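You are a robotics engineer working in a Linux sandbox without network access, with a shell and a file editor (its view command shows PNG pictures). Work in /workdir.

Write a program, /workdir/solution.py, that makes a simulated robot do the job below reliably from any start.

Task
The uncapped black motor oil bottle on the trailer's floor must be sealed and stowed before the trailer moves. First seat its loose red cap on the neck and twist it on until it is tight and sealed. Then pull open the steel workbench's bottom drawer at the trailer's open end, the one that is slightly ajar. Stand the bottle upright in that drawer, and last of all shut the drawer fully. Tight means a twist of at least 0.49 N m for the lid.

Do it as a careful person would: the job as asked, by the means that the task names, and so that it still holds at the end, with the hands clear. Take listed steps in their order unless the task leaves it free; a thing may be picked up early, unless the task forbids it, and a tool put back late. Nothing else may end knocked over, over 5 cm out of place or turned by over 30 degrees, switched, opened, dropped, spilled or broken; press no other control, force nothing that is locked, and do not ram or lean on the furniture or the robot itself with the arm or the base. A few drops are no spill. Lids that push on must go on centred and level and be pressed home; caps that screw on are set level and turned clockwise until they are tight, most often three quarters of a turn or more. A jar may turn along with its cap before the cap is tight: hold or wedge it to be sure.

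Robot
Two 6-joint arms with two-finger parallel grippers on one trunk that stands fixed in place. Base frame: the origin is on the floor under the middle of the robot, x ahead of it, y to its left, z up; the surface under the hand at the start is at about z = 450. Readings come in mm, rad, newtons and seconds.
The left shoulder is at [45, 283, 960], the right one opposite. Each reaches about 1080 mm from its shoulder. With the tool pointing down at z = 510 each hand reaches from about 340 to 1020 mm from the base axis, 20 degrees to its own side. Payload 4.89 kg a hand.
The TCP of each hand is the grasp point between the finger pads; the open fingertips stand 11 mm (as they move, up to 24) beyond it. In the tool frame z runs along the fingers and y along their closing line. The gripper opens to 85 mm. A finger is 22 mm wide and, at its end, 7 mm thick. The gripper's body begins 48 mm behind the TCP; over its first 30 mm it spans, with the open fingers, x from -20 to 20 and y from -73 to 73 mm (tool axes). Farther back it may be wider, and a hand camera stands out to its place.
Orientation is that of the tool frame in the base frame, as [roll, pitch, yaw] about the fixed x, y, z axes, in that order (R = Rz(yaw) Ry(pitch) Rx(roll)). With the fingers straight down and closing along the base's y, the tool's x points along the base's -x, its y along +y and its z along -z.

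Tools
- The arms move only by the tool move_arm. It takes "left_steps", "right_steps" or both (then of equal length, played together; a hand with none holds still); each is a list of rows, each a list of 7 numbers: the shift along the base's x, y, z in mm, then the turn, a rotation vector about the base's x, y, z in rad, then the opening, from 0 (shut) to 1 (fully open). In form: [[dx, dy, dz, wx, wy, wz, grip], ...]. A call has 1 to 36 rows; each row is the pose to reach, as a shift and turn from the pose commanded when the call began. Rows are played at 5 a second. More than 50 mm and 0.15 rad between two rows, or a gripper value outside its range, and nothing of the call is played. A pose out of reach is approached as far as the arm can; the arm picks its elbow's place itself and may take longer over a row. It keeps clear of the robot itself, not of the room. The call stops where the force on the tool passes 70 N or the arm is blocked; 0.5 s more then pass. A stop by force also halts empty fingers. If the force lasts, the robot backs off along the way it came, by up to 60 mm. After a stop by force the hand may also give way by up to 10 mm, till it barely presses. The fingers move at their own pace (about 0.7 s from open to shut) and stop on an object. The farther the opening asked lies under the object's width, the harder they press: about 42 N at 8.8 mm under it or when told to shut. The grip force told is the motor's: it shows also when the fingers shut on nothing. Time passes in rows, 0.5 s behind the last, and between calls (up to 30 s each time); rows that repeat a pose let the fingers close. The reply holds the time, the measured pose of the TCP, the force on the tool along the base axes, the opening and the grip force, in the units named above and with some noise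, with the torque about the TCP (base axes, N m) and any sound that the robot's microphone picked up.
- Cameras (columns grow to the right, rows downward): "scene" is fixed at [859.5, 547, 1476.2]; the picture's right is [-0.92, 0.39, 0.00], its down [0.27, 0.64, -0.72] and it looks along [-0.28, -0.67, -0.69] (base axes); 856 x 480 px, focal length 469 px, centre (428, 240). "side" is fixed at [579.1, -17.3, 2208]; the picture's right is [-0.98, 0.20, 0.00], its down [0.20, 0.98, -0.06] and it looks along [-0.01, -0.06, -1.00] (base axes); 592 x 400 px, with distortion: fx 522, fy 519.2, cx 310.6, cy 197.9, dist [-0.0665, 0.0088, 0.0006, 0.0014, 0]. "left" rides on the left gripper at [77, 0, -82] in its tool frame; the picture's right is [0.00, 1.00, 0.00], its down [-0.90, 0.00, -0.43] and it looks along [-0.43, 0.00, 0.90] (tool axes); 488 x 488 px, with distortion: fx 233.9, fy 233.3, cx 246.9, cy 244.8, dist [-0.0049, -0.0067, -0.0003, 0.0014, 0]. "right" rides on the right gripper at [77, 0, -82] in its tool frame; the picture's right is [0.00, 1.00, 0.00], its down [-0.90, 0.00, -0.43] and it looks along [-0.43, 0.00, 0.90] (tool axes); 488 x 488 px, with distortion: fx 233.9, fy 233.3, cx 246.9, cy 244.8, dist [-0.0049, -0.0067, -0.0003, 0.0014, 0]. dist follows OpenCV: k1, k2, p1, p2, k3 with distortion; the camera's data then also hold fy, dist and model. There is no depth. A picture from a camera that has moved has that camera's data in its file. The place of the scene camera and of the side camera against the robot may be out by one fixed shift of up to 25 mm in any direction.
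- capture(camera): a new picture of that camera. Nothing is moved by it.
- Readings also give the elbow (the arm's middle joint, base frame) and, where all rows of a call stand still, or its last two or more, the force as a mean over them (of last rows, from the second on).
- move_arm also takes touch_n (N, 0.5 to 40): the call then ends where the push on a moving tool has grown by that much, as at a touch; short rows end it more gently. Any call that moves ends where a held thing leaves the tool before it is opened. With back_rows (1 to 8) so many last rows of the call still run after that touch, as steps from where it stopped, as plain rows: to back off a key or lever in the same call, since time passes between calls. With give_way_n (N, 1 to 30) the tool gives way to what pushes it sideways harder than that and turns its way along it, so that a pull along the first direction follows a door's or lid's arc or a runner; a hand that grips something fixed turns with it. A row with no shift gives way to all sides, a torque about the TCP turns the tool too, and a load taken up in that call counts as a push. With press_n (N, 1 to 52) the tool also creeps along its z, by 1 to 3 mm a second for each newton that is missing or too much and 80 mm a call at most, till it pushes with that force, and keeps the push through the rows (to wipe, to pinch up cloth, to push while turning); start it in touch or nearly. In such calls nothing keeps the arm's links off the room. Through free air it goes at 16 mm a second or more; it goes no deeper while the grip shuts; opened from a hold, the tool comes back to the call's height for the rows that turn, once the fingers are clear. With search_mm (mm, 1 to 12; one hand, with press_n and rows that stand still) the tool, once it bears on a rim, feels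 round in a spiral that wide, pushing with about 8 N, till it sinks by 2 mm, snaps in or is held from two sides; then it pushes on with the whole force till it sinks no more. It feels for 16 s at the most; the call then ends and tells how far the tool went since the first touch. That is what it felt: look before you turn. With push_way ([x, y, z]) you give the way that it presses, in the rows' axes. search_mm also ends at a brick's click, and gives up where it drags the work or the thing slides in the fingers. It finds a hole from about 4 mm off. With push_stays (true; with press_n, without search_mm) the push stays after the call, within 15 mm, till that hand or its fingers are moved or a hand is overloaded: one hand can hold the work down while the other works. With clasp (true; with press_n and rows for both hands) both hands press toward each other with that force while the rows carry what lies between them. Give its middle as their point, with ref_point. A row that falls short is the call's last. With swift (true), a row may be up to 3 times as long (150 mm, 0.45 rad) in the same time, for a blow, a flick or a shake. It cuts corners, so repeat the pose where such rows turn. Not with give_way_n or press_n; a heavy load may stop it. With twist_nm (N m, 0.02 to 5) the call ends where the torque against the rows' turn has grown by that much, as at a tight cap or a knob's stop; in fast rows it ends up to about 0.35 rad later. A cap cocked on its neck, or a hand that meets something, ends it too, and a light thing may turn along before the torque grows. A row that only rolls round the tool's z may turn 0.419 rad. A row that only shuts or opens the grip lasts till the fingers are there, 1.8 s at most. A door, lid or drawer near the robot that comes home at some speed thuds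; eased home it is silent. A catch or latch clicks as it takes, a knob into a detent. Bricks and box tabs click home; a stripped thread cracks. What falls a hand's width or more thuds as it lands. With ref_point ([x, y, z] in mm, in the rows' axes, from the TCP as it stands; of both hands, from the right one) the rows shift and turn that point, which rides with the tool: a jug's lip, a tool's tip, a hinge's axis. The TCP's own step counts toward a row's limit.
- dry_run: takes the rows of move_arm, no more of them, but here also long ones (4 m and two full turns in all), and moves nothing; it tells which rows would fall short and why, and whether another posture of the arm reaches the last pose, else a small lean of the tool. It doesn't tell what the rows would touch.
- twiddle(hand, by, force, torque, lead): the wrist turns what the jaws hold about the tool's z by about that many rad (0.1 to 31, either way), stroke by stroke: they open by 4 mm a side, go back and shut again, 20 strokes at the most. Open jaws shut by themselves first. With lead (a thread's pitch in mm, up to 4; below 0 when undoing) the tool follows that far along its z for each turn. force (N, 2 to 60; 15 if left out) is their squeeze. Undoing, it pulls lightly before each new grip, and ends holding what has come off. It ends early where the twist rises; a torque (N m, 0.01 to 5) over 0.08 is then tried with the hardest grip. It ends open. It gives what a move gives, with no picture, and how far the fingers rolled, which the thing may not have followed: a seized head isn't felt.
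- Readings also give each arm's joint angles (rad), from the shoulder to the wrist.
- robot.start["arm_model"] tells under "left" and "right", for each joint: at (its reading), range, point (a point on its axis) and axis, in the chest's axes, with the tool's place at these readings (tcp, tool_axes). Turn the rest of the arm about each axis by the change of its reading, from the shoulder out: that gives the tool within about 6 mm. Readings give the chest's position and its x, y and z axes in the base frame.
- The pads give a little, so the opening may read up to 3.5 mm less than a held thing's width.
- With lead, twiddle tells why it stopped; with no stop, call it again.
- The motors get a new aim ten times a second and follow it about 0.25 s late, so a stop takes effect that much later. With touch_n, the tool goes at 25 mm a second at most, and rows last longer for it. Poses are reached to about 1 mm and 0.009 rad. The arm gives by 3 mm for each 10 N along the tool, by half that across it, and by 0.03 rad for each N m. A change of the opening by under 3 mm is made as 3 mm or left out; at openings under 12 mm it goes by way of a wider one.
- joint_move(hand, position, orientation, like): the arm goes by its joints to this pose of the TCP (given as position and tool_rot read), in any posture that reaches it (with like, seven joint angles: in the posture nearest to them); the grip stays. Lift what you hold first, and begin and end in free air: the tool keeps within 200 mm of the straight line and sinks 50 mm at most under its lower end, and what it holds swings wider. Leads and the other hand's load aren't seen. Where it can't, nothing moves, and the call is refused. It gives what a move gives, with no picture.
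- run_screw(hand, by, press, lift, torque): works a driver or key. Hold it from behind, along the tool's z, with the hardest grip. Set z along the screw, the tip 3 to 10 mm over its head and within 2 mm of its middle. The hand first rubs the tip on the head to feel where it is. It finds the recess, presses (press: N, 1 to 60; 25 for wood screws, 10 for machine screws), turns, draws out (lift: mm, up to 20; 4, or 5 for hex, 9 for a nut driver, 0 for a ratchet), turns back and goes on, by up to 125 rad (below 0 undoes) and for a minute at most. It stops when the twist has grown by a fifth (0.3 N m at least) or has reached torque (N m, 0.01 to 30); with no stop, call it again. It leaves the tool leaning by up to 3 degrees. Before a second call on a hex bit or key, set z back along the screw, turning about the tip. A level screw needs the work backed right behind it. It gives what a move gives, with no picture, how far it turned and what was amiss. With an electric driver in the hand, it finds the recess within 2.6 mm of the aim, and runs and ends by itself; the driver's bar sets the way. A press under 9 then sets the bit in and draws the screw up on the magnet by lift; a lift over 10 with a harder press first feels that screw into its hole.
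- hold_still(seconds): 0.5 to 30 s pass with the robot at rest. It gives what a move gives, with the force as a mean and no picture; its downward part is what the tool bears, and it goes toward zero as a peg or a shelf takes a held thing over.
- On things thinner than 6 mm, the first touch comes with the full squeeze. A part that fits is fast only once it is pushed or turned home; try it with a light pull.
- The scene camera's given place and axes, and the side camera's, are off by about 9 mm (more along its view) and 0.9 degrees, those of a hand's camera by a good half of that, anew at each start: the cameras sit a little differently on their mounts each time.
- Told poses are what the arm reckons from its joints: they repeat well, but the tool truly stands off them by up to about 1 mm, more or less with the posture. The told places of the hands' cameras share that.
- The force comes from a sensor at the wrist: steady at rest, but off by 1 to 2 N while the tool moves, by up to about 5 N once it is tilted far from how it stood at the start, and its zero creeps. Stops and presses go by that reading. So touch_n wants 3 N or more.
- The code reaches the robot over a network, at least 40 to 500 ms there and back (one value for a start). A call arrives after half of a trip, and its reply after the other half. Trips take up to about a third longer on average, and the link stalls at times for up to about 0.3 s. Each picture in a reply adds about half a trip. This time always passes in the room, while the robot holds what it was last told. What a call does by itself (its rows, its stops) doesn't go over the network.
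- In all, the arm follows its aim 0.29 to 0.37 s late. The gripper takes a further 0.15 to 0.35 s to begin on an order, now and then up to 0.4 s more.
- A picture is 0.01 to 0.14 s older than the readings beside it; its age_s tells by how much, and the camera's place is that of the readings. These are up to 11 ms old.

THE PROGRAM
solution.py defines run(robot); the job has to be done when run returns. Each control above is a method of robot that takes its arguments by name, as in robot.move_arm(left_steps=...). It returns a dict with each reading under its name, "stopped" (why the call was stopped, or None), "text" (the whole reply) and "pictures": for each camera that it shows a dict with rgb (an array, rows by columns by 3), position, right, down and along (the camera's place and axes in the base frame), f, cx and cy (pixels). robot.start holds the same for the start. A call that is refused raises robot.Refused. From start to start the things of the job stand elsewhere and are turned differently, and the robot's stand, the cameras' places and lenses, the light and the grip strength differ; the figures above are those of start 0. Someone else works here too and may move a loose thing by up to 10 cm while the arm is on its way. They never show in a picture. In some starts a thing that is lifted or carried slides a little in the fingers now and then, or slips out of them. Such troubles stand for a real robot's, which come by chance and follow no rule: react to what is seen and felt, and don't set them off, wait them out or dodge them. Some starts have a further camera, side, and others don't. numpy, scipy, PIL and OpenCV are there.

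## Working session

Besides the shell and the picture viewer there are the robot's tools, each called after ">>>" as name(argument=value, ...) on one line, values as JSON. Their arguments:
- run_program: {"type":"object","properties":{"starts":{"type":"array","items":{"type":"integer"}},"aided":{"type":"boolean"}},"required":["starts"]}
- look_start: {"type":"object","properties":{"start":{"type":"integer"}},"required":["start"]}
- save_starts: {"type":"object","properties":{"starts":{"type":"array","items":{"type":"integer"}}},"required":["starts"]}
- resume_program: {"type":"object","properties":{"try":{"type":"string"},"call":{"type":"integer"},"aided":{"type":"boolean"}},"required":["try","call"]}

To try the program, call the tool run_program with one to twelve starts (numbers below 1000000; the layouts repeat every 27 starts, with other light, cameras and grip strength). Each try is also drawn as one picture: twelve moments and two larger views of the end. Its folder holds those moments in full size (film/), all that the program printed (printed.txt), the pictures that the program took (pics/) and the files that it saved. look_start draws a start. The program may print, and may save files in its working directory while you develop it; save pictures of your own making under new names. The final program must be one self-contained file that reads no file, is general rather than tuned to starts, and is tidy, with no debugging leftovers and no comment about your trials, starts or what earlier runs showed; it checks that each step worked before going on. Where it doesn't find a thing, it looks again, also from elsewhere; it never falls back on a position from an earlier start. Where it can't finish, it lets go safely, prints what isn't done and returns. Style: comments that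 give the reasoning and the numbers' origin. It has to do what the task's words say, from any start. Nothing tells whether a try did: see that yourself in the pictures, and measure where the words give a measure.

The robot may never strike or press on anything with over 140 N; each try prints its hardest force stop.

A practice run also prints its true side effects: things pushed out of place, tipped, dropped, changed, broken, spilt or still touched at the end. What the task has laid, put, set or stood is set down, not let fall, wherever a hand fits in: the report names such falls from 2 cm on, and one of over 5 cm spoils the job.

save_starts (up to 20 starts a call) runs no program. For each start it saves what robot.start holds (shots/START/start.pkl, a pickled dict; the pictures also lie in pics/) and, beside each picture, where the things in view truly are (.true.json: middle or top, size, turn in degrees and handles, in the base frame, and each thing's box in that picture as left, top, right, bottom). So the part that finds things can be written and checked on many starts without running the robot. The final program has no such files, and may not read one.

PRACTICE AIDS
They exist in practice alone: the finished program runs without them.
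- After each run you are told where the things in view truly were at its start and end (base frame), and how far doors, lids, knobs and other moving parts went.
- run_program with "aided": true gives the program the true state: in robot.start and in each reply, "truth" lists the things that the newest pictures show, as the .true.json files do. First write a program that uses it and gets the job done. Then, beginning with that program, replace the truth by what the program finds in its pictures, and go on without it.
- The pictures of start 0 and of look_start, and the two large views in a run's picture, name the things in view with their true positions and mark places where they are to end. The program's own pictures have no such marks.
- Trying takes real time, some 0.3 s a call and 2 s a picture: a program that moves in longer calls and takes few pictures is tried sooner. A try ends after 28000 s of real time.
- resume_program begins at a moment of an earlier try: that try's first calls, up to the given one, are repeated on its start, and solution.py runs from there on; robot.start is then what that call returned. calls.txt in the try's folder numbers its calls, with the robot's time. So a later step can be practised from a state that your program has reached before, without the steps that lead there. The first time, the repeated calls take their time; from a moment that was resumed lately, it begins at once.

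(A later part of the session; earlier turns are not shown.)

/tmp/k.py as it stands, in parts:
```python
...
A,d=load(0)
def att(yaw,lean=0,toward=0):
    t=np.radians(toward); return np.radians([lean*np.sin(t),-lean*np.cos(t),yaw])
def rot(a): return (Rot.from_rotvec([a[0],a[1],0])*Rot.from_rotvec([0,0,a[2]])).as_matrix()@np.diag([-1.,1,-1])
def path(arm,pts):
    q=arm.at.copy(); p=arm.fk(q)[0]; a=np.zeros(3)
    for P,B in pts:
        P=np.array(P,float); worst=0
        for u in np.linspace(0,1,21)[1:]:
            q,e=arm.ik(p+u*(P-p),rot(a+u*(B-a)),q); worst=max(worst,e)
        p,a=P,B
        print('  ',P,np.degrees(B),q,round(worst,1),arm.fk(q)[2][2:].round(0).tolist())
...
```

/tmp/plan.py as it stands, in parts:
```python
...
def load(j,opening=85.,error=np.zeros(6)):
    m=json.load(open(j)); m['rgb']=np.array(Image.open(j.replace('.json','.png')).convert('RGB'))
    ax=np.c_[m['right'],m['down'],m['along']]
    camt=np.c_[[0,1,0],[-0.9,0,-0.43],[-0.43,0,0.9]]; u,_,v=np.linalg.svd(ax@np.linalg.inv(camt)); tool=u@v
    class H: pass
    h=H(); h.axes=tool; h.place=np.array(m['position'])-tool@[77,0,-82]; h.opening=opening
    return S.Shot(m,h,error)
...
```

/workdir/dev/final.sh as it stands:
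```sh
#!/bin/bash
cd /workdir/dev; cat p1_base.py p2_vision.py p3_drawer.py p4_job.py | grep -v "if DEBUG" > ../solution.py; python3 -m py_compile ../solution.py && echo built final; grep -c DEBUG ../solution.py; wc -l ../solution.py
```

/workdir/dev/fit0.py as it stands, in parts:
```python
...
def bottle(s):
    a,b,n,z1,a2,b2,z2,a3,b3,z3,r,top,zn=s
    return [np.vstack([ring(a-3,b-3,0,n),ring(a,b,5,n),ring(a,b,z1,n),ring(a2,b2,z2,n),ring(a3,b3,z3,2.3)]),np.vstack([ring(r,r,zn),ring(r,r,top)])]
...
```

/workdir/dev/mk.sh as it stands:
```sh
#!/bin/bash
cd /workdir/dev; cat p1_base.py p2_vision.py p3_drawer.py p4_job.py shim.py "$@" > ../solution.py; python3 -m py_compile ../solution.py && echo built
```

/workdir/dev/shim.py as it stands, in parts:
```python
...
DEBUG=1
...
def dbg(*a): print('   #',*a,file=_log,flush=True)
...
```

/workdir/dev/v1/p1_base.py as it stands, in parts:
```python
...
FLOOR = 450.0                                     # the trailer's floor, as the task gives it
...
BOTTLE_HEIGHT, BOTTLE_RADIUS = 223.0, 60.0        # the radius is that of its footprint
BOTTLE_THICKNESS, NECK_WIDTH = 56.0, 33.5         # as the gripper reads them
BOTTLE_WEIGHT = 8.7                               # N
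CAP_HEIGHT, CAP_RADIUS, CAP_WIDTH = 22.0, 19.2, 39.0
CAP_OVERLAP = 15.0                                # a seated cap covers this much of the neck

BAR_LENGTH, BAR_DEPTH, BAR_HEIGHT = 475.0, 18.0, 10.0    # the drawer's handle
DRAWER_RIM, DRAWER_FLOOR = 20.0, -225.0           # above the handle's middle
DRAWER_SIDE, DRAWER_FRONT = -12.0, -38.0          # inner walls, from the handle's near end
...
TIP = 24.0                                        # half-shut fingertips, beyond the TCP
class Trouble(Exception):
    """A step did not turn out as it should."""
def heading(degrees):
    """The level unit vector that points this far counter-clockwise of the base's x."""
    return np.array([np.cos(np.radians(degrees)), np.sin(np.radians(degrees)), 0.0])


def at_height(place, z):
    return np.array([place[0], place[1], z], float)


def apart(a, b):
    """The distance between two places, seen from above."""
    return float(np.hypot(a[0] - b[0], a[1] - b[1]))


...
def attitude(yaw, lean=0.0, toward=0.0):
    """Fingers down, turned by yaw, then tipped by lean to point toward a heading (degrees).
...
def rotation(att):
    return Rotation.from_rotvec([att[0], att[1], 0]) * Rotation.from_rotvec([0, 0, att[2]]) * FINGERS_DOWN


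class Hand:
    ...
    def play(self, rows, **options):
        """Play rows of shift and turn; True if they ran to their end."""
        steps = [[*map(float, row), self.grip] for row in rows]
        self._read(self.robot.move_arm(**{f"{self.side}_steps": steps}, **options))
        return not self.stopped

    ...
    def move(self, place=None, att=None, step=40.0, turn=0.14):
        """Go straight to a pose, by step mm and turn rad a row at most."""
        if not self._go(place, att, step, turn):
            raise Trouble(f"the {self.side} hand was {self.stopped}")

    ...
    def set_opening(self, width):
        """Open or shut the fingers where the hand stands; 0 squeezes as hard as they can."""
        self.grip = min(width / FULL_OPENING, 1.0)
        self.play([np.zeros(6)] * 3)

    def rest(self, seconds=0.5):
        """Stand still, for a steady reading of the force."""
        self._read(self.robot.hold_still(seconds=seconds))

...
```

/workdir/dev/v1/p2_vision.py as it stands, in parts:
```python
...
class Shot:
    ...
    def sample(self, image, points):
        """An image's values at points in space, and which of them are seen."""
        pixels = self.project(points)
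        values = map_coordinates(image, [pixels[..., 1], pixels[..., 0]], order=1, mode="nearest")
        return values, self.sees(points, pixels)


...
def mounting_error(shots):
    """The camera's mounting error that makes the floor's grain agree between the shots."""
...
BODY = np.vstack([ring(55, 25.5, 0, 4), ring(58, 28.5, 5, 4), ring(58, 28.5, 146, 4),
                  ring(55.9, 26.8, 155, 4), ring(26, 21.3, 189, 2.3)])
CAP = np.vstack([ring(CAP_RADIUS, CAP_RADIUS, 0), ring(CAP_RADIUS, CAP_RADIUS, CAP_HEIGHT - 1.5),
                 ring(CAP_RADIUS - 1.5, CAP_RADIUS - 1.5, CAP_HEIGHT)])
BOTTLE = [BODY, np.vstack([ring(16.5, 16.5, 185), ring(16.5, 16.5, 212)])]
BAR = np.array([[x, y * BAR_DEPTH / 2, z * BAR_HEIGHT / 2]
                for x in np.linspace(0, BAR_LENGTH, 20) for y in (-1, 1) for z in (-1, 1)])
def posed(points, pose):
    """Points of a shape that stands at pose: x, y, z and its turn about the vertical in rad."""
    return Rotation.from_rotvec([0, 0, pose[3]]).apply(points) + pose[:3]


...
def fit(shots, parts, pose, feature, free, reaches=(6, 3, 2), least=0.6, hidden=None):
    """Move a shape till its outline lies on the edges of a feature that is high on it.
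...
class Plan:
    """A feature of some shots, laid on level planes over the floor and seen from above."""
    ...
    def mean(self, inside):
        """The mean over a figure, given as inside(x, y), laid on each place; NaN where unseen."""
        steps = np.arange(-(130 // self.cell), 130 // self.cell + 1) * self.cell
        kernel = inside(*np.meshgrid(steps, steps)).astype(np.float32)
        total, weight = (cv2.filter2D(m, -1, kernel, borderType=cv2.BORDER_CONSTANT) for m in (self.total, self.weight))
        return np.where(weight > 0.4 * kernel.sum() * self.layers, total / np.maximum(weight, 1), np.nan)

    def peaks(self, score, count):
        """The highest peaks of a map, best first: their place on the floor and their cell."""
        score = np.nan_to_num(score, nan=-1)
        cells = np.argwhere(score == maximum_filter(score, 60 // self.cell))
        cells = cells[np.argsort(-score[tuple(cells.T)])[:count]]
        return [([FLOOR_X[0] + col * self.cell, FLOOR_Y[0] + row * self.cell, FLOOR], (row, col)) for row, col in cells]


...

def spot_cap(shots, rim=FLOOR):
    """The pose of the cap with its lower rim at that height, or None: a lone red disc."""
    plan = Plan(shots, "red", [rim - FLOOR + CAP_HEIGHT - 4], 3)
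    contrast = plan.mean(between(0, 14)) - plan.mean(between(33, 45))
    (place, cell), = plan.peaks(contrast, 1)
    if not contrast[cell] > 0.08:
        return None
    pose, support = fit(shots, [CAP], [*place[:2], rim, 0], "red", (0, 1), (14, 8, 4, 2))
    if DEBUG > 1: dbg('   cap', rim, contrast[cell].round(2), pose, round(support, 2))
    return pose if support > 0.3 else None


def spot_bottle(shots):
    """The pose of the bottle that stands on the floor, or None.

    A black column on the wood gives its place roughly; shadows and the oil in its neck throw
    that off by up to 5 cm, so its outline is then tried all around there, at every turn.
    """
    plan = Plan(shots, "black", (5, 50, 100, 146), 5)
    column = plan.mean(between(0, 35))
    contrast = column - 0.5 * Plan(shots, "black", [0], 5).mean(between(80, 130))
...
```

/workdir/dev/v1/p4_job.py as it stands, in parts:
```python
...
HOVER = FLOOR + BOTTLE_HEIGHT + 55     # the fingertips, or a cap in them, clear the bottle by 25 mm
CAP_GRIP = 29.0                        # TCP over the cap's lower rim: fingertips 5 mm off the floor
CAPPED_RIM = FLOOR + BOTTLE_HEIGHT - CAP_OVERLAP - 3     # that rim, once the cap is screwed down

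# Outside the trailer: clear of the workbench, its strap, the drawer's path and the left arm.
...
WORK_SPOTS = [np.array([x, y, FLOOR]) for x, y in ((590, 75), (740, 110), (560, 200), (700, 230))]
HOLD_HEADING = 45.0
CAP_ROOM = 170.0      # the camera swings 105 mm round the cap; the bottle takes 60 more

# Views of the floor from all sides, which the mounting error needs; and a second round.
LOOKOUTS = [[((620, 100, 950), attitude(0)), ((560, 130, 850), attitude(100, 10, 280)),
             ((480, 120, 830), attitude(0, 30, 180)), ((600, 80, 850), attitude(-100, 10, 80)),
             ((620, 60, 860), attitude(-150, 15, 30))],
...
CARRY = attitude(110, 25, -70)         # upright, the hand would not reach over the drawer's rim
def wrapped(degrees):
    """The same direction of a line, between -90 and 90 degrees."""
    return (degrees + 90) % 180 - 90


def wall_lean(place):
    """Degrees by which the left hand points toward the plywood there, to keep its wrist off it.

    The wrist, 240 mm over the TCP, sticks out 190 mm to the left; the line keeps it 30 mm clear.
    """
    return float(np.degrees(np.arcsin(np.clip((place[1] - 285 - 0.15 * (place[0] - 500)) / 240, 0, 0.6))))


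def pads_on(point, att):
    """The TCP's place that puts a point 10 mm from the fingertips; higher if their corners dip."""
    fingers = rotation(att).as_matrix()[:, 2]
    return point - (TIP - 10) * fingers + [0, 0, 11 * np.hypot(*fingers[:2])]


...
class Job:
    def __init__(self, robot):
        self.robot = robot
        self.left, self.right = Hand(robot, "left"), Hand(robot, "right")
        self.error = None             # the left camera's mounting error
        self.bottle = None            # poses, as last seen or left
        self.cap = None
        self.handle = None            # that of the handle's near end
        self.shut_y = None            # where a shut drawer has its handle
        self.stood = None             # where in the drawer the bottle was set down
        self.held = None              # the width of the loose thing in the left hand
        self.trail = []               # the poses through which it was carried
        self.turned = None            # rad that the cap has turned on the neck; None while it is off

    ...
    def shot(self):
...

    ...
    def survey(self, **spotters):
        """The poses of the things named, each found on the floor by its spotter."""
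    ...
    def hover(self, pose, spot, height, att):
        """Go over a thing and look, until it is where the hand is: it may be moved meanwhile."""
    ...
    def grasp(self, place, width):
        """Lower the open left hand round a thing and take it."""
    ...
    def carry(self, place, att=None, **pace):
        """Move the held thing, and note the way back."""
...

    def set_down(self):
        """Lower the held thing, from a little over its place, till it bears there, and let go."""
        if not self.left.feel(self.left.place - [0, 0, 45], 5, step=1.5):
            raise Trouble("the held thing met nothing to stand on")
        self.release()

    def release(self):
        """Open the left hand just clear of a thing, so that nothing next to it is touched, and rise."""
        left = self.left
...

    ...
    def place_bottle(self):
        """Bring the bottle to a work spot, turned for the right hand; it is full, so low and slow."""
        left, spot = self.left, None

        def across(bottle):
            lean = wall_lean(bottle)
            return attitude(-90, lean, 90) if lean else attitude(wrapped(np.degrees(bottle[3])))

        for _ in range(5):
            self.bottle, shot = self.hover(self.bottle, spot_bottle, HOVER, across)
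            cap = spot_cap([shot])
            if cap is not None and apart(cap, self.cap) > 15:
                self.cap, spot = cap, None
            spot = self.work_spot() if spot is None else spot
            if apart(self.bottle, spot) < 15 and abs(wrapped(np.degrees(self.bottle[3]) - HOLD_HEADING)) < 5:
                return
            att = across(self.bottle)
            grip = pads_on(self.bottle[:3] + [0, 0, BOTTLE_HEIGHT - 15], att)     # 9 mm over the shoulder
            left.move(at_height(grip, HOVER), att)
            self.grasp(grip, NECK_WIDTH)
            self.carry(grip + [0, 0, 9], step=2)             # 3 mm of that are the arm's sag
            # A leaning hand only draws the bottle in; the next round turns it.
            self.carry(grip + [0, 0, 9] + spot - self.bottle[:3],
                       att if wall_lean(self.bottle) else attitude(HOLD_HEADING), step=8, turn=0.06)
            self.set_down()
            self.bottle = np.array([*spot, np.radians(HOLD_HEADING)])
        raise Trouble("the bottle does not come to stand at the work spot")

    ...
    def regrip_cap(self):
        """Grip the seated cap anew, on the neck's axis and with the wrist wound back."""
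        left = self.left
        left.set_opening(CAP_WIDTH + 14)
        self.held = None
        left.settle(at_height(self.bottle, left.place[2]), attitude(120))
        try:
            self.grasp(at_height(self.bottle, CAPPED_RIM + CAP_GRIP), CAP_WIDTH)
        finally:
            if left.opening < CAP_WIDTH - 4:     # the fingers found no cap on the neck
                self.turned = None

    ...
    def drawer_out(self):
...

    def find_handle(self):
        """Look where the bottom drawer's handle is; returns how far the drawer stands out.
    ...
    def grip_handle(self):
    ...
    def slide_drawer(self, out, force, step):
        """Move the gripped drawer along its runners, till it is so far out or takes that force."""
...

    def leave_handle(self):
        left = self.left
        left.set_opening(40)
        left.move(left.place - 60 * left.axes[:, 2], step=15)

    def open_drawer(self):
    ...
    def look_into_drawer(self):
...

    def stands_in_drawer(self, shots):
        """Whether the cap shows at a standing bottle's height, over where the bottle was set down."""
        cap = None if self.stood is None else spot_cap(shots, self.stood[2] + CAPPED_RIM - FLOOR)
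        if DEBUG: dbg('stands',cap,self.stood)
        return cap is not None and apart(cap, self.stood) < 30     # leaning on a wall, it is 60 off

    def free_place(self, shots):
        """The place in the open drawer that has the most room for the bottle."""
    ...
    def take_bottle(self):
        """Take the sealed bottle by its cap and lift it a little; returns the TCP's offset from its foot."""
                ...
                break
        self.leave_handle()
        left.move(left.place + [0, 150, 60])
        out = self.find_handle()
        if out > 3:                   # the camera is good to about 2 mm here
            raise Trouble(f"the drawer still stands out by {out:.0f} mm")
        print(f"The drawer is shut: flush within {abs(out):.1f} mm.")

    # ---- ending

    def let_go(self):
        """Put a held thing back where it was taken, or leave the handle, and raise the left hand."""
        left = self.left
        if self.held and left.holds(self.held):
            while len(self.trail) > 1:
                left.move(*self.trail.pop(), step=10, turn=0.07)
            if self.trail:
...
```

View /tmp/m.png

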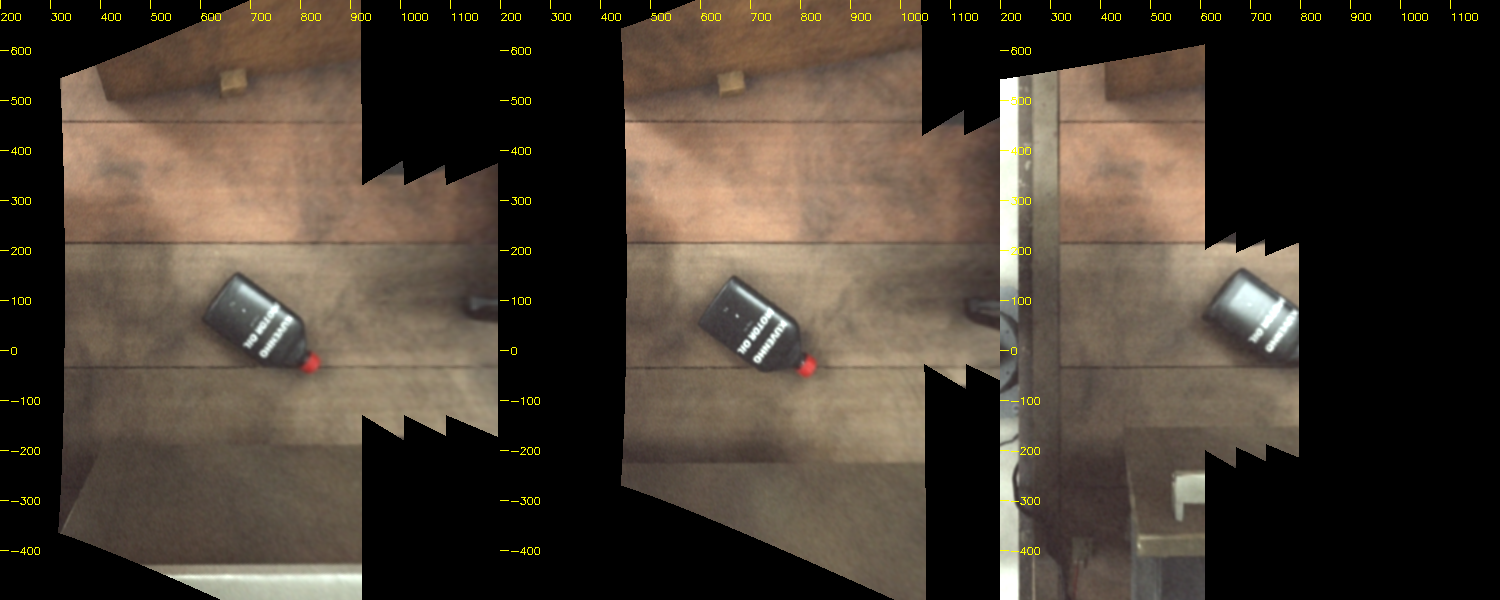

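```bash
cd /workdir && cat > /tmp/k2.py <<'EOF'
import sys; sys.path.insert(0,'/tmp')
from k import *
L=A['left']; print(L.range.T)
def hd(d): return np.array([np.cos(np.radians(d)),np.sin(np.radians(d)),0])
for h,cap,L0,yaw in ((0,(720,130),35,0),(-20,(720,100),35,-20),(-20,(720,100),35,160),(-45,(700,0),40,-45),(-45,(700,0),40,135),(-90,(600,-100),45,90),(-90,(600,-100),45,-90),(160,(500,150),60,-20)):
    a=hd(h); c=np.array([*cap,478.5]); edge=c-216*a-[0,0,28.5]
    pts=[((*cap,700),att(yaw))]
    for th in (0,30,60,90):
        R=Rot.from_rotvec(np.radians(th)*np.cross(a,[0,0,1]))
        B=att(yaw,th-L0,h); f=rot(B)[:,2]
        pts.append(((edge+R.apply(c-edge)-14*f).round(),B))
    print(h,cap,L0,yaw); path(L,pts)
EOF
python /tmp/k2.py
```

```text
[[-2.97 -1.66  0.03 -1.15 -2.97 -3.05]
 [ 2.97  1.95  2.86  4.76  2.97  3.05]]
0 (720, 130) 35 0
   [720. 130. 700.] [0. 0. 0.] [0.23 0.91 1.46 2.37 1.57 0.23] 0.0 [[384.0, 338.0, 1222.0], [651.0, 276.0, 942.0], [623.0, 153.0, 942.0], [720.0, 130.0, 842.0]]
   [728. 130. 490.] [-0. 35.  0.] [0.19 1.62 0.48 1.49 1.46 0.15] 0.2 [[476.0, 334.0, 940.0], [810.0, 270.0, 745.0], [786.0, 145.0, 745.0], [809.0, 130.0, 606.0]]
   [678. 130. 597.] [-0.  5.  0.] [0.23 1.05 1.49 2.46 1.55 0.23] 0.2 [[417.0, 328.0, 1171.0], [632.0, 277.0, 847.0], [602.0, 153.0, 847.0], [690.0, 130.0, 739.0]]
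   [581. 130. 664.] [  0. -25.   0.] [0.34 0.89 2.07 3.37 1.71 0.31] 0.2 [[368.0, 304.0, 1229.0], [435.0, 280.0, 843.0], [392.0, 161.0, 843.0], [521.0, 130.0, 793.0]]
   [464. 130. 674.] [  0. -55.   0.] [0.57 1.22 2.27 4.37 2.03 0.35] 0.0 [[393.0, 199.0, 1104.0], [280.0, 271.0, 736.0], [212.0, 164.0, 736.0], [348.0, 130.0, 755.0]]
-20 (720, 100) 35 -20
   [720. 100. 700.] [  0.   0. -20.] [ 0.27  0.93  1.41  2.34  1.57 -0.08] 0.0 [[386.0, 323.0, 1215.0], [657.0, 249.0, 942.0], [624.0, 126.0, 942.0], [720.0, 100.0, 842.0]]
   [728.  97. 490.] [ 11.97  32.89 -20.  ] [ 0.28  1.8   0.08  1.27  1.61 -0.06] 0.2 [[456.0, 298.0, 864.0], [815.0, 194.0, 746.0], [780.0, 72.0, 746.0], [804.0, 69.0, 606.0]]
   [681. 114. 597.] [  1.71   4.7  -20.  ] [ 0.27  1.07  1.45  2.43  1.58 -0.08] 0.2 [[417.0, 316.0, 1165.0], [638.0, 255.0, 847.0], [605.0, 133.0, 847.0], [692.0, 110.0, 739.0]]
   [590. 147. 664.] [ -8.55 -23.49 -20.  ] [ 0.23  0.88  2.11  3.43  1.52 -0.11] 0.2 [[379.0, 339.0, 1229.0], [434.0, 326.0, 841.0], [405.0, 202.0, 841.0], [534.0, 168.0, 793.0]]
   [479. 188. 674.] [-18.81 -51.68 -20.  ] [ 0.12  1.34  2.4   4.69  1.39 -0.13] 0.0 [[470.0, 362.0, 1055.0], [251.0, 389.0, 732.0], [235.0, 263.0, 732.0], [370.0, 228.0, 755.0]]
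-20 (720, 100) 35 160
   [720. 100. 700.] [  0.   0. 160.] [0.27 0.93 1.41 2.34 1.57 3.06] 0.0 [[386.0, 323.0, 1215.0], [657.0, 249.0, 942.0], [624.0, 127.0, 942.0], [720.0, 100.0, 842.0]]
   [728.  97. 490.] [ 11.97  32.89 160.  ] [0.28 1.8  0.08 1.27 1.61 3.09] 0.2 [[456.0, 298.0, 863.0], [815.0, 194.0, 746.0], [780.0, 72.0, 746.0], [804.0, 69.0, 606.0]]
   [681. 114. 597.] [  1.71   4.7  160.  ] [0.27 1.07 1.45 2.43 1.58 3.06] 0.2 [[417.0, 316.0, 1165.0], [638.0, 256.0, 847.0], [605.0, 133.0, 847.0], [693.0, 110.0, 739.0]]
   [590. 147. 664.] [ -8.55 -23.49 160.  ] [0.23 0.88 2.11 3.43 1.52 3.03] 0.2 [[379.0, 339.0, 1229.0], [434.0, 326.0, 841.0], [406.0, 203.0, 841.0], [534.0, 168.0, 793.0]]
   [479. 188. 674.] [-18.81 -51.68 160.  ] [0.12 1.34 2.4  4.69 1.39 3.01] 0.0 [[470.0, 362.0, 1055.0], [251.0, 389.0, 732.0], [235.0, 263.0, 732.0], [370.0, 228.0, 755.0]]
-45 (700, 0) 40 -45
   [700.   0. 700.] [  0.   0. -45.] [ 0.4   0.99  1.29  2.27  1.57 -0.38] 0.0 [[383.0, 274.0, 1195.0], [658.0, 156.0, 942.0], [608.0, 39.0, 942.0], [700.0, -0.0, 842.0]]
   [706.  -6. 489.] [ 28.28  28.28 -45.  ] [ 0.47  1.94 -0.23  1.05  1.77 -0.25] 49.7 [[410.0, 234.0, 807.0], [756.0, 58.0, 751.0], [698.0, -55.0, 751.0], [724.0, -46.0, 612.0]]
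   [671.  29. 596.] [  7.07   7.07 -45.  ] [ 0.41  2.33 -1.24  0.92  1.64 -0.37] 39.6 [[341.0, 292.0, 668.0], [660.0, 155.0, 851.0], [610.0, 38.0, 851.0], [688.0, 12.0, 736.0]]
   [603.  97. 664.] [-14.14 -14.14 -45.  ] [ 0.25  2.72 -1.98  1.05  1.4  -0.5 ] 0.2 [[228.0, 369.0, 573.0], [484.0, 302.0, 862.0], [452.0, 180.0, 862.0], [569.0, 131.0, 798.0]]
   [520. 180. 675.] [-35.36 -35.36 -45.  ] [-0.08  3.33 -2.38  1.61  0.95 -0.64] 0.0 [[-19.0, 407.0, 542.0], [300.0, 432.0, 769.0], [310.0, 305.0, 769.0], [443.0, 257.0, 766.0]]
-45 (700, 0) 40 135
   [700.   0. 700.] [  0.   0. 135.] [0.4  0.99 1.29 2.27 1.57 2.76] 0.0 [[383.0, 274.0, 1195.0], [658.0, 156.0, 942.0], [608.0, 39.0, 942.0], [700.0, 0.0, 842.0]]
   [706.  -6. 489.] [ 28.28  28.28 135.  ] [0.47 1.78 0.11 1.22 1.77 2.9 ] 53.0 [[427.0, 225.0, 872.0], [759.0, 56.0, 750.0], [702.0, -57.0, 750.0], [727.0, -48.0, 611.0]]
   [671.  29. 596.] [  7.07   7.07 135.  ] [0.41 1.14 1.24 2.22 1.64 2.77] 42.8 [[413.0, 261.0, 1136.0], [660.0, 155.0, 851.0], [610.0, 38.0, 851.0], [688.0, 12.0, 736.0]]
   [603.  97. 664.] [-14.14 -14.14 135.  ] [0.25 0.86 1.97 3.14 1.4  2.64] 0.2 [[371.0, 332.0, 1236.0], [484.0, 302.0, 861.0], [452.0, 180.0, 861.0], [569.0, 131.0, 797.0]]
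   [520. 180. 675.] [-35.36 -35.36 135.  ] [-0.08  1.15  2.38  4.19  0.95  2.5 ] 0.0 [[448.0, 443.0, 1132.0], [300.0, 432.0, 769.0], [310.0, 305.0, 769.0], [443.0, 257.0, 766.0]]
-90 (600, -100) 45 90
   [ 600. -100.  700.] [ 0.  0. 90.] [0.59 0.96 1.35 2.31 1.57 2.16] 0.0 [[345.0, 222.0, 1205.0], [587.0, 61.0, 942.0], [517.0, -45.0, 942.0], [600.0, -100.0, 842.0]]
   [ 600. -110.  488.] [45.  0. 90.] [ 0.76  1.96 -0.18  1.17  2.11  2.5 ] 13.2 [[340.0, 143.0, 800.0], [618.0, -122.0, 720.0], [530.0, -214.0, 720.0], [590.0, -200.0, 593.0]]
   [600. -60. 596.] [15.  0. 90.] [0.61 1.15 1.24 2.24 1.78 2.2 ] 5.1 [[374.0, 191.0, 1133.0], [592.0, 38.0, 845.0], [519.0, -66.0, 845.0], [600.0, -97.0, 733.0]]
   [600.  36. 665.] [-15.  -0.  90.] [0.32 0.87 1.77 2.72 1.32 1.9 ] 0.2 [[366.0, 310.0, 1234.0], [546.0, 251.0, 890.0], [505.0, 130.0, 890.0], [600.0, 73.0, 802.0]]
   [600. 154. 676.] [-45.  -0.  90.] [-0.07  0.88  1.99  2.8   0.79  1.47] 0.2 [[386.0, 437.0, 1232.0], [491.0, 445.0, 854.0], [501.0, 318.0, 854.0], [600.0, 254.0, 776.0]]
-90 (600, -100) 45 -90
   [ 600. -100.  700.] [  0.   0. -90.] [ 0.59  0.96  1.35  2.31  1.57 -0.98] 0.0 [[345.0, 222.0, 1205.0], [587.0, 61.0, 942.0], [517.0, -45.0, 942.0], [600.0, -100.0, 842.0]]
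   [ 600. -110.  488.] [ 45.   0. -90.] [ 0.76  1.96 -0.18  1.17  2.11 -0.64] 13.2 [[340.0, 143.0, 800.0], [618.0, -122.0, 720.0], [530.0, -214.0, 720.0], [590.0, -200.0, 593.0]]
   [600. -60. 596.] [ 15.   0. -90.] [ 0.61  1.15  1.24  2.24  1.78 -0.94] 4.7 [[374.0, 191.0, 1133.0], [592.0, 38.0, 845.0], [519.0, -66.0, 845.0], [600.0, -97.0, 733.0]]
   [600.  36. 665.] [-15.  -0. -90.] [ 0.32  0.87  1.77  2.72  1.32 -1.24] 0.2 [[366.0, 310.0, 1234.0], [546.0, 251.0, 890.0], [505.0, 130.0, 890.0], [600.0, 73.0, 802.0]]
   [600. 154. 676.] [-45.  -0. -90.] [-0.07  0.88  1.99  2.8   0.79 -1.67] 0.2 [[386.0, 437.0, 1232.0], [491.0, 445.0, 854.0], [501.0, 318.0, 854.0], [600.0, 254.0, 776.0]]
160 (500, 150) 60 -20
   [500. 150. 700.] [  0.   0. -20.] [ 0.29  0.63  2.12  2.75  1.57 -0.06] 0.0 [[297.0, 343.0, 1304.0], [440.0, 300.0, 942.0], [404.0, 178.0, 942.0], [500.0, 150.0, 842.0]]
   [489. 154. 486.] [-20.52 -56.38 -20.  ] [ 0.24  1.8   1.85  4.7   1.47 -0.06] 0.0 [[460.0, 315.0, 862.0], [273.0, 361.0, 521.0], [243.0, 238.0, 521.0], [373.0, 196.0, 557.0]]
   [534. 138. 595.] [-10.26 -28.19 -20.  ] [ 0.27  1.13  2.16  3.81  1.53 -0.06] 0.0 [[428.0, 309.0, 1142.0], [371.0, 325.0, 755.0], [337.0, 203.0, 755.0], [467.0, 162.0, 718.0]]
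   [625. 105. 665.] [  0.  -0. -20.] [ 0.3   0.86  1.71  2.57  1.57 -0.05] 0.0 [[365.0, 318.0, 1238.0], [567.0, 256.0, 907.0], [529.0, 135.0, 907.0], [625.0, 105.0, 807.0]]
   [736.  64. 678.] [ 10.26  28.19 -20.  ] [ 0.31  1.34  0.54  1.36  1.59 -0.03] 0.0 [[451.0, 285.0, 1057.0], [807.0, 170.0, 938.0], [767.0, 49.0, 938.0], [803.0, 40.0, 801.0]]
```

```bash
cd /workdir/dev && grep -n "DEBUG" p*.py | cut -c1-170; python - <<'EOF'
import re
def sub(f,a,b):
    s=open(f).read(); assert s.count(a)==1,(f,a,s.count(a)); open(f,'w').write(s.replace(a,b))
s=open('p2_vision.py').read(); i=s.index('def spot_cap'); j=s.index('def spot_bottle'); print(s[i:j])
s=open('p4_job.py').read(); i=s.index('    def stands_in_drawer'); j=s.index('    # ---- ending'); print(s[i:j])
EOF
```

```text
p2_vision.py:264:    if DEBUG > 1: dbg('   cap', rim, contrast[cell].round(2), pose, round(support, 2))
p4_job.py:208:        if DEBUG: dbg('sight',yaws,pose,round(support,2),'before',self.bottle)
p4_job.py:271:        if DEBUG: dbg('in hand',(pose[:3] - left.place) @ left.axes,support)
p4_job.py:284:            if DEBUG: dbg('slid',round(x,1),round(z,1))
p4_job.py:296:        if DEBUG: dbg('seat',touched,overlap,left.place,left.force)
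p4_job.py:300:            if DEBUG: dbg('search',overlap,left.place,left.force,left.stopped)
p4_job.py:335:            if DEBUG: dbg('turned',self.turned,left.place,left.force,left.torque,left.stopped)
p4_job.py:346:        if DEBUG: dbg('twists',np.round(twists,2),left.place[2],self.turned)
p4_job.py:385:            if DEBUG: dbg('handles',handles)
p4_job.py:451:        if DEBUG: dbg('stands',cap,self.stood)
p4_job.py:467:        if DEBUG: dbg('place',places[best],room[best])
p4_job.py:494:        if DEBUG: dbg('weight',empty-left.force[2])
p4_job.py:506:            if DEBUG: self.shot()
p4_job.py:509:            if DEBUG: self.shot()
p4_job.py:527:            if DEBUG: dbg('home',force,True,left.clicked,left.place,left.force,self.drawer_out())
p4_job.py:568:        if DEBUG: robot.capture(camera='scene'); action.__self__.shot()
def spot_cap(shots, rim=FLOOR):
    """The pose of the cap with its lower rim at that height, or None: a lone red disc."""
    plan = Plan(shots, "red", [rim - FLOOR + CAP_HEIGHT - 4], 3)
    contrast = plan.mean(between(0, 14)) - plan.mean(between(33, 45))
    (place, cell), = plan.peaks(contrast, 1)
    if not contrast[cell] > 0.08:
        return None
    pose, support = fit(shots, [CAP], [*place[:2], rim, 0], "red", (0, 1), (14, 8, 4, 2))
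    if DEBUG > 1: dbg('   cap', rim, contrast[cell].round(2), pose, round(support, 2))
    return pose if support > 0.3 else None



    def stands_in_drawer(self, shots):
        """Whether the cap shows at a standing bottle's height, over where the bottle was set down."""
        cap = None if self.stood is None else spot_cap(shots, self.stood[2] + CAPPED_RIM - FLOOR)
        if DEBUG: dbg('stands',cap,self.stood)
        return cap is not None and apart(cap, self.stood) < 30     # leaning on a wall, it is 60 off

    def free_place(self, shots):
        """The place in the open drawer that has the most room for the bottle."""
        x, y, z = self.drawer_corner()
        # The walls, and the handles that overhang the drawer's back, bound the choice; 220 mm
        # from the near side is as far as the hand reaches over the rim.
        back, wall = self.shut_y + BAR_DEPTH / 2, BOTTLE_RADIUS + 25
        things = clutter(shots, (x + 25, x + 350), (back, y - 20), z)
        places = grid((x + wall, x + 220), (back + wall, y - wall), z, 10).reshape(-1, 3)
        room = np.array([np.hypot(*(things - place)[:, :2].T).min(initial=400) for place in places])
        if room.max(initial=0) < BOTTLE_RADIUS + 5:
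            raise Trouble("the drawer has no room for the bottle")
        from_walls = np.minimum.reduce([places[:, 0] - x, places[:, 1] - back, y - places[:, 1]])
        best = np.argmax(np.minimum(room, from_walls + 10) - 0.05 * places[:, 0])     # the nearer of equals
        if DEBUG: dbg('place',places[best],room[best])
        return places[best]

    def take_bottle(self):
        """Take the sealed bottle by its cap and lift it a little; returns the TCP's offset from its foot."""
        left = self.left

        def spot(shots):
            return spot_cap(shots, CAPPED_RIM)

        def look(pose):
            left.move(at_height(pose, left.place[2]))     # level first: the open drawer is in the way
            return self.hover(pose, spot, HOVER + 20, lambda cap: CARRY)[0]

        try:
            cap = look(self.bottle)
        except Trouble:
            cap = look(*self.survey(bottle=spot))
        self.bottle[:2] = cap[:2]
        hang = pads_on([0, 0, CAPPED_RIM - FLOOR + 3], CARRY)     # the fingertips end 6 mm over the shoulder
        left.move(self.bottle[:3] + hang + [0, 0, 50], CARRY)
        left.set_opening(CAP_WIDTH + 22)
        left.rest()
        empty = left.force[2]
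        self.grasp(self.bottle[:3] + hang, CAP_WIDTH)
        self.carry(left.place + [0, 0, 15], step=3)
        left.rest()
        if DEBUG: dbg('weight',empty-left.force[2])
        if empty - left.force[2] < BOTTLE_WEIGHT / 2:
            raise Trouble("the bottle did not come up with its cap")
        return hang

    def stow_bottle(self):
        shots = self.look_into_drawer()
        if not self.stands_in_drawer(shots):
            place = self.free_place(shots)
            hang = self.take_bottle()
            over = self.handle[2] + DRAWER_RIM + 30 + hang[2]     # the foot clears the rim by 30 mm
            self.carry(at_height(self.left.place, over), step=20)
            if DEBUG: self.shot()
            self.carry(at_height(place + hang, over), step=15)
            self.carry(place + hang + [0, 0, 25], step=15)
            if DEBUG: self.shot()
            self.stood = place
            self.set_down()
            if not self.stands_in_drawer(self.look_into_drawer()):
                raise Trouble("the bottle does not stand where it was set down")
        print("The bottle stands in the drawer.")

    def shut_drawer(self):
        left = self.left
        self.find_handle()
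        self.grip_handle()
        for force in (20, 40):
            if self.drawer_out() > 30:
                self.slide_drawer(15, force, step=5)
        if self.drawer_out() > 30:
            raise Trouble("something keeps the drawer from shutting")
        for force in (20, 40):        # press it home slowly; its catch clicks as it takes
            self.slide_drawer(-20, force, step=1)
            if DEBUG: dbg('home',force,True,left.clicked,left.place,left.force,self.drawer_out())
            if left.clicked:
                break
        self.leave_handle()
        left.move(left.place + [0, 150, 60])
        out = self.find_handle()
        if out > 3:                   # the camera is good to about 2 mm here
            raise Trouble(f"the drawer still stands out by {out:.0f} mm")
        print(f"The drawer is shut: flush within {abs(out):.1f} mm.")
```

```bash
cd /workdir/dev && python - <<'EOF'
def sub(f,a,b):
    s=open(f).read(); assert s.count(a)==1,(f,a,s.count(a)); open(f,'w').write(s.replace(a,b))
def between(f,a,b,new):
    s=open(f).read(); i=s.index(a); j=s.index(b,i); open(f,'w').write(s[:i]+new+s[j:])

sub('p1_base.py','''CAP_OVERLAP = 15.0                                # a seated cap covers this much of the neck
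''','''CAP_OVERLAP = 15.0                                # a seated cap covers this much of the neck
CAPPED_RIM = BOTTLE_HEIGHT - CAP_OVERLAP - 3      # foot to the cap's rim, once it is screwed down
HALF_LENGTH = (CAPPED_RIM + CAP_HEIGHT / 2) / 2   # halfway from the foot to that cap's middle
''')
sub('p2_vision.py','''BAR = np.array(''','''LYING = (BODY - [0, 0, HALF_LENGTH])[:, [2, 0, 1]]     # on a flat side, with its neck toward x
BAR = np.array(''')
between('p2_vision.py','def spot_cap','def spot_bottle','''def red_patch(shots, z):
    """Where a lone red patch of the cap's size shows at that height, or None."""
    plan = Plan(shots, "red", [z - FLOOR], 3)
    contrast = plan.mean(between(0, 14)) - plan.mean(between(33, 45))
    (place, cell), = plan.peaks(contrast, 1)
    return at_height(place, z) if contrast[cell] > 0.08 else None


def spot_cap(shots, rim=FLOOR):
    """The pose of the cap with its lower rim at that height, or None."""
    place = red_patch(shots, rim + CAP_HEIGHT - 4)
    if place is None:
        return None
    pose, support = fit(shots, [CAP], [*place[:2], rim, 0], "red", (0, 1), (14, 8, 4, 2))
    if DEBUG > 1: dbg('   cap', rim, pose, round(support, 2))
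    return pose if support > 0.3 else None


def spot_lying(shots):
    """The pose of the sealed bottle that lies on its side, or None: a black body behind the red cap."""
    cap = red_patch(shots, FLOOR + BOTTLE_THICKNESS / 2)
    if cap is None:
        return None
    ways = np.arange(0, 360, 5)
    spokes = cap - np.array([np.outer(np.arange(60, 200, 10), heading(way)) for way in ways])
    values, seen = zip(*(shot.sample(shot.black, spokes) for shot in shots))
    black = (np.clip(values, 0, 1) * seen).sum((0, 2)) / (np.sum(seen, (0, 2)) + 1)
    way = ways[gaussian_filter1d(black, 2, mode="wrap").argmax()]
    pose, support = fit(shots, [LYING], [*(cap - HALF_LENGTH * heading(way)), np.radians(way)], "black",
                        (0, 1, 3), (14, 8, 4, 2), least=0.4)
    off = apart(posed(np.array([HALF_LENGTH, 0, 0]), pose), cap)
    if DEBUG: dbg('lying', len(shots), cap, way, pose, round(support, 2), round(off, 1))
    return pose if support > 0.4 and off < 12 else None


''')
f='p4_job.py'
sub(f,'''CAPPED_RIM = FLOOR + BOTTLE_HEIGHT - CAP_OVERLAP - 3     # that rim, once the cap is screwed down
''','')
sub(f,'''at_height(self.bottle, CAPPED_RIM + CAP_GRIP)''','''at_height(self.bottle, FLOOR + CAPPED_RIM + CAP_GRIP)''')
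sub(f,'''CAP_ROOM = 170.0      # the camera swings 105 mm round the cap; the bottle takes 60 more
''','''CAP_ROOM = 170.0      # the camera swings 105 mm round the cap; the bottle takes 60 more

# Where a fallen bottle is stood up: the wrist swings 500 mm along x, between trunk and full reach.
RAISING_SPOT = np.array([600.0, 120.0, FLOOR + BOTTLE_THICKNESS / 2])
''')
sub(f,'''        def across(bottle):
            lean = wall_lean(bottle)
            return attitude(-90, lean, 90) if lean else attitude(wrapped(np.degrees(bottle[3])))

''','')
sub(f,'''        left, spot = self.left, None

        for''','''        left, spot = self.left, None
        for''')
sub(f,'''def pads_on(''','''def across(bottle):
    """The left hand's attitude over the bottle: turned with it, or leaning clear of the plywood."""
    lean = wall_lean(bottle)
    return attitude(-90, lean, 90) if lean else attitude(wrapped(np.degrees(bottle[3])))


def pads_on(''')
sub(f,'''        self.stood = None             # where in the drawer the bottle was set down
''','''        self.berth = None             # where in the drawer the bottle is to stand
        self.astray = False           # whether the sealed bottle has fallen or been moved
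''')
sub(f,'''    def set_down(self):''','''    def swing(self, pivot, turn):
        """Turn the held bottle about a point, by a rotation vector, while the floor bears it."""
        left, self.trail = self.left, []
        rows = [[0, 0, 0, *(share * turn)] for share in np.linspace(0, 1, 37)[1:]]
        if not left.play(rows, ref_point=(pivot - left.place).tolist()):
            raise Trouble(f"the left hand was {left.stopped}")

    def set_down(self):''')
sub(f,'''    def leave_handle(self):''','''    def push_drawer(self, out):
        """Take the handle and push the drawer in, till it stands out about that far."""
        self.find_handle()
        self.grip_handle()
        for force in (20, 40):
            if self.drawer_out() > out + 15:
                self.slide_drawer(out, force, step=5)
        if self.drawer_out() > out + 15:
            raise Trouble("something keeps the drawer from going in")

    def leave_handle(self):''')
between(f,'    def stands_in_drawer','    def free_place','''    def stands_in_drawer(self, shots, within):
        """Whether the cap shows at a standing bottle's height, that near to the bottle's berth."""
        cap = None if self.berth is None else spot_cap(shots, self.berth[2] + CAPPED_RIM)
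        if DEBUG: dbg('stands',cap,self.berth)
        if cap is None or apart(cap, self.berth) > within:
            return False
        self.bottle[:3] = cap[:3] - [0, 0, CAPPED_RIM]
        return True

''')
between(f,'    def take_bottle','        for force in (20, 40):        # press it home','''    def take_bottle(self):
        """Take the sealed bottle by its cap and lift it a little; returns the TCP's offset from its foot."""
        left, floor = self.left, self.bottle[2]

        def over(cap):
            if floor == FLOOR and cap[1] < self.handle[1] + 100:     # the camera leads the hand by 60 mm
                raise Trouble("the bottle stands too close to the drawer")
            return CARRY

        left.move(at_height(self.bottle, max(left.place[2], HOVER)))     # level first: the drawer is in the way
        self.astray = True
        cap, _ = self.hover(self.bottle, lambda shots: spot_cap(shots, floor + CAPPED_RIM),
                            floor - FLOOR + HOVER + 20, over)
        self.astray, self.bottle[:2] = False, cap[:2]
        hang = pads_on([0, 0, CAPPED_RIM + 3], CARRY)     # the fingertips end 6 mm over the shoulder
        left.move(self.bottle[:3] + hang + [0, 0, 50], CARRY)
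        left.set_opening(CAP_WIDTH + 22)
        left.rest()
        empty = left.force[2]
        self.grasp(self.bottle[:3] + hang, CAP_WIDTH)
        self.carry(left.place + [0, 0, 15], step=3)
        left.rest()
        if DEBUG: dbg('weight',empty-left.force[2])
        if empty - left.force[2] < BOTTLE_WEIGHT / 2:
            raise Trouble("the bottle did not come up with its cap")
        return hang

    def raise_bottle(self, pose):
        """Stand the lying bottle up by its cap; returns where it then stands.

        The pads could not hold it level. So it is dragged round till the cap points away from
        the robot, and then tipped up over the edge of its foot.
        """
        left = self.left
        for _ in range(4):
            pose, _ = self.hover(pose, spot_lying, HOVER, across)
            way = (np.degrees(pose[3]) + 180) % 360 - 180
            ready = apart(pose, RAISING_SPOT) < 25 and abs(way) < 10
            # The wrist has room for 125 degrees; a longer turn takes two grips.
            yaw, turn = (way, -way) if abs(way) < 125 else (wrapped(way), -90 * np.sign(way))
            # Tipping swings the hand by 90 degrees; dragging, it leans away from what the cap points at.
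            att = attitude(yaw, -35 if ready else 15, way)
            fingers = rotation(att).as_matrix()[:, 2]
            grip = pose[:3] + HALF_LENGTH * heading(way) - (TIP - 14) * fingers
            if wall_lean(grip - 240 * fingers) > 5:
                raise Trouble("the bottle lies too close to the plywood")
            left.move(at_height(grip, HOVER), att)
            left.set_opening(CAP_WIDTH + 22)
            left.move(grip + [0, 0, 50])
            self.grasp(grip, CAP_WIDTH)
            if ready:
                edge = at_height(pose, FLOOR) - HALF_LENGTH * heading(way)
                self.swing(edge, np.pi / 2 * heading(way - 90))
                self.release()
                return edge - BOTTLE_THICKNESS / 2 * heading(way)
            self.carry(grip + RAISING_SPOT - pose[:3], step=8)
            self.swing(RAISING_SPOT, np.radians([0, 0, turn]))
            self.release()
            pose = np.array([*RAISING_SPOT, np.radians(way + turn)])
        raise Trouble("the fallen bottle does not come round")

    def fetch_bottle(self):
        """Stand the sealed bottle back on the first work spot, from where it fell or was moved to."""
        if self.drawer_out() > 100:     # it may lie under the drawer, and the hand needs that room
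            self.push_drawer(40)
            self.leave_handle()

        def spot(shots):
            lying = spot_lying(shots)
            return spot_cap(shots, FLOOR + CAPPED_RIM) if lying is None else lying

        place, = self.survey(bottle=spot)
        if place[2] < FLOOR + CAPPED_RIM:
            place = self.raise_bottle(place)
        self.bottle[:3] = at_height(place, FLOOR)
        hang = self.take_bottle()
        self.carry(WORK_SPOTS[0] + hang + [0, 0, 15], step=8)
        self.set_down()
        self.bottle[:3] = WORK_SPOTS[0]

    def stow_bottle(self):
        if self.astray:
            self.fetch_bottle()
        if self.drawer_out() < 250:
            self.open_drawer()
        shots = self.look_into_drawer()
        slipped_in = self.stands_in_drawer(shots, 100)     # then it is taken anew and set down properly
        if not slipped_in:
            self.berth = self.free_place(shots)
        hang = self.take_bottle()
        # The foot clears the rim by 30 mm.
        over = hang[2] + 30 + (self.berth[2] if slipped_in else self.handle[2] + DRAWER_RIM)
        self.carry(at_height(self.left.place, over), step=20)
        if DEBUG: self.shot()
        self.carry(at_height(self.berth + hang, over), step=15)
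        self.carry(self.berth + hang + [0, 0, 25], step=15)
        if DEBUG: self.shot()
        self.set_down()
        if not self.stands_in_drawer(self.look_into_drawer(), 30):     # leaning on a wall, it is 60 mm off
            raise Trouble("the bottle does not stand where it was set down")
        print("The bottle stands in the drawer.")

    def shut_drawer(self):
        left = self.left
        self.push_drawer(15)
''')
EOF
grep -n "CAPPED_RIM\|self.stood" p*.py | cut -c1-150; ./mk.sh; cat > /tmp/t16.py <<'EOF'
import sys; sys.path.insert(0,'/tmp')
import os; os.chdir('/tmp')
from plan import *
S.dbg=print
D='/workdir/runs/020_start124/pics/'
sh=[load(D+n+'_left.json') for n in ('194','197','199','201','203')]
e=S.mounting_error(sh); print(e)
print(S.spot_lying(sh))
for n in ('191','194','197','199','201','203','206','208','210','212','244'):
    print(n,end=' '); S.spot_lying([load(D+n+'_left.json',error=e)])
EOF
python /tmp/t16.py
```

```text
p1_base.py:24:CAPPED_RIM = BOTTLE_HEIGHT - CAP_OVERLAP - 3      # foot to the cap's rim, once it is screwed down
p1_base.py:25:HALF_LENGTH = (CAPPED_RIM + CAP_HEIGHT / 2) / 2   # halfway from the foot to that cap's middle
p4_job.py:323:            self.grasp(at_height(self.bottle, FLOOR + CAPPED_RIM + CAP_GRIP), CAP_WIDTH)
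p4_job.py:471:        cap = None if self.berth is None else spot_cap(shots, self.berth[2] + CAPPED_RIM)
p4_job.py:475:        self.bottle[:3] = cap[:3] - [0, 0, CAPPED_RIM]
p4_job.py:505:        cap, _ = self.hover(self.bottle, lambda shots: spot_cap(shots, floor + CAPPED_RIM),
p4_job.py:508:        hang = pads_on([0, 0, CAPPED_RIM + 3], CARRY)     # the fingertips end 6 mm over the shoulder
p4_job.py:563:            return spot_cap(shots, FLOOR + CAPPED_RIM) if lying is None else lying
p4_job.py:566:        if place[2] < FLOOR + CAPPED_RIM:
built
[ 1.92  3.67 -0.88 -0.    0.01  0.  ]
lying 5 [815. -18. 478.] 325 [722.9   48.93 478.     5.64] 0.74 6.0
[722.9   48.93 478.     5.64]
191 lying 1 [818. -18. 478.] 325 [722.92  50.05 478.     5.64] 0.68 9.2
194 lying 1 [815. -18. 478.] 325 [725.5   45.85 478.     5.63] 0.62 4.3
197 lying 1 [815. -18. 478.] 325 [723.03  48.93 478.     5.65] 0.71 5.8
199 201 lying 1 [818. -18. 478.] 325 [723.63  48.61 478.     5.65] 0.84 7.9
203 lying 1 [815. -18. 478.] 325 [722.39  49.3  478.     5.64] 0.84 6.6
206 lying 1 [812. -21. 478.] 325 [722.75  47.63 478.     5.65] 0.86 5.3
208 210 212 lying 1 [818. -12. 478.] 330 [721.9   48.68 478.     5.66] 0.88 9.1
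244 lying 1 [812. -18. 478.] 325 [722.54  50.18 478.     5.64] 0.67 4.6
```

```bash
cd /workdir/dev && sed -i 's/support > 0.4 and off < 12/support > 0.4 and off < 20/' p2_vision.py && ./mk.sh
```

```text
built
```

>>> run_program(starts=[124], aided=true)

```text
start 124: the program ran to its end; ended at 362 s after 181 calls; force stops 0; side effects: none; picture: runs/021_start124/film.png
truly, at the start (base frame, mm): motor oil bottle middle [643.0, 290.0, 561.0], turned -120.0 degrees; steel workbench near bottom drawer middle [713.0, -532.0, 696.0], slid to 40.0 (shut 0.0, open 320.0); tie-down strap middle [375.0, -479.0, 975.0]; bottle jack box middle [478.0, 628.0, 1105.0], turned -84.0 degrees
truly, at the end (base frame, mm): motor oil bottle middle [553.0, -626.0, 721.0], turned -135.0 degrees; steel workbench near bottom drawer middle [713.0, -572.0, 696.0], slid to 0.0 (shut 0.0, open 320.0); tie-down strap middle [375.0, -479.0, 975.0]
truly, parts that move: steel workbench near bottom drawer slides from 0 (shut) to 320 (open) mm: 40 at the start, -0 to 319.8 on the way, 0 at the end; steel workbench near fourth drawer slides from 0 (shut) to 320 (open) mm: 0 at the start, 0 to 0 on the way, 0 at the end; steel workbench near third drawer slides from 0 (shut) to 320 (open) mm: 0 at the start, 0 to 0 on the way, 0 at the end; steel workbench near second drawer slides from 0 (shut) to 320 (open) mm: 0 at the start, 0 to 0 on the way, 0 at the end; steel workbench near top drawer slides from 0 (shut) to 320 (open) mm: 0 at the start, 0 to 0 on the way, 0 at the end
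The cap is tight: 0.72 N m.
The drawer is open: 320 mm.
The bottle stands in the drawer.
The drawer is shut: flush within 1.9 mm.
The job is done.
```

```bash
cd /workdir/dev && grep "handles" ../runs/021_start124/log.txt | cut -c1-220; cat > resume124.py <<'EOF'


_jinit=Job.__init__
def _ji(self,robot):
    _jinit(self,robot)
    self.bottle=np.array([590.,75,450,0.78]); self.handle=np.array([477.,-84,835,0]); self.shut_y=-404.
    self.held=CAP_WIDTH; self.left.grip=0.0
    self.let_go()
Job.__init__=_ji
Job.cap_bottle=lambda self:None
_open=Job.open_drawer; _first=[1]
def _od(self):
    if _first: _first.pop(); return
    _open(self)
Job.open_drawer=_od
EOF
```

```text
   # handles [array([ 470.71, -369.63,  835.7 ,    0.  ]), array([ 471.29, -408.81,  985.88,    0.  ])]
   # handles [array([470.46, -89.96, 835.47,   0.  ]), array([ 471.4 , -409.98,  986.11,    0.01])]
   # handles [array([ 470.64, -410.78,  835.02,    0.  ]), array([ 471.38, -409.45,  985.88,    0.  ])]
```

```bash
cd /workdir/dev && sed -i 's/477.,-84,835,0/470.5,-89.5,835.5,0/; s/shut_y=-404./shut_y=-409./' resume124.py && ./mk.sh resume124.py
```

```text
built
```

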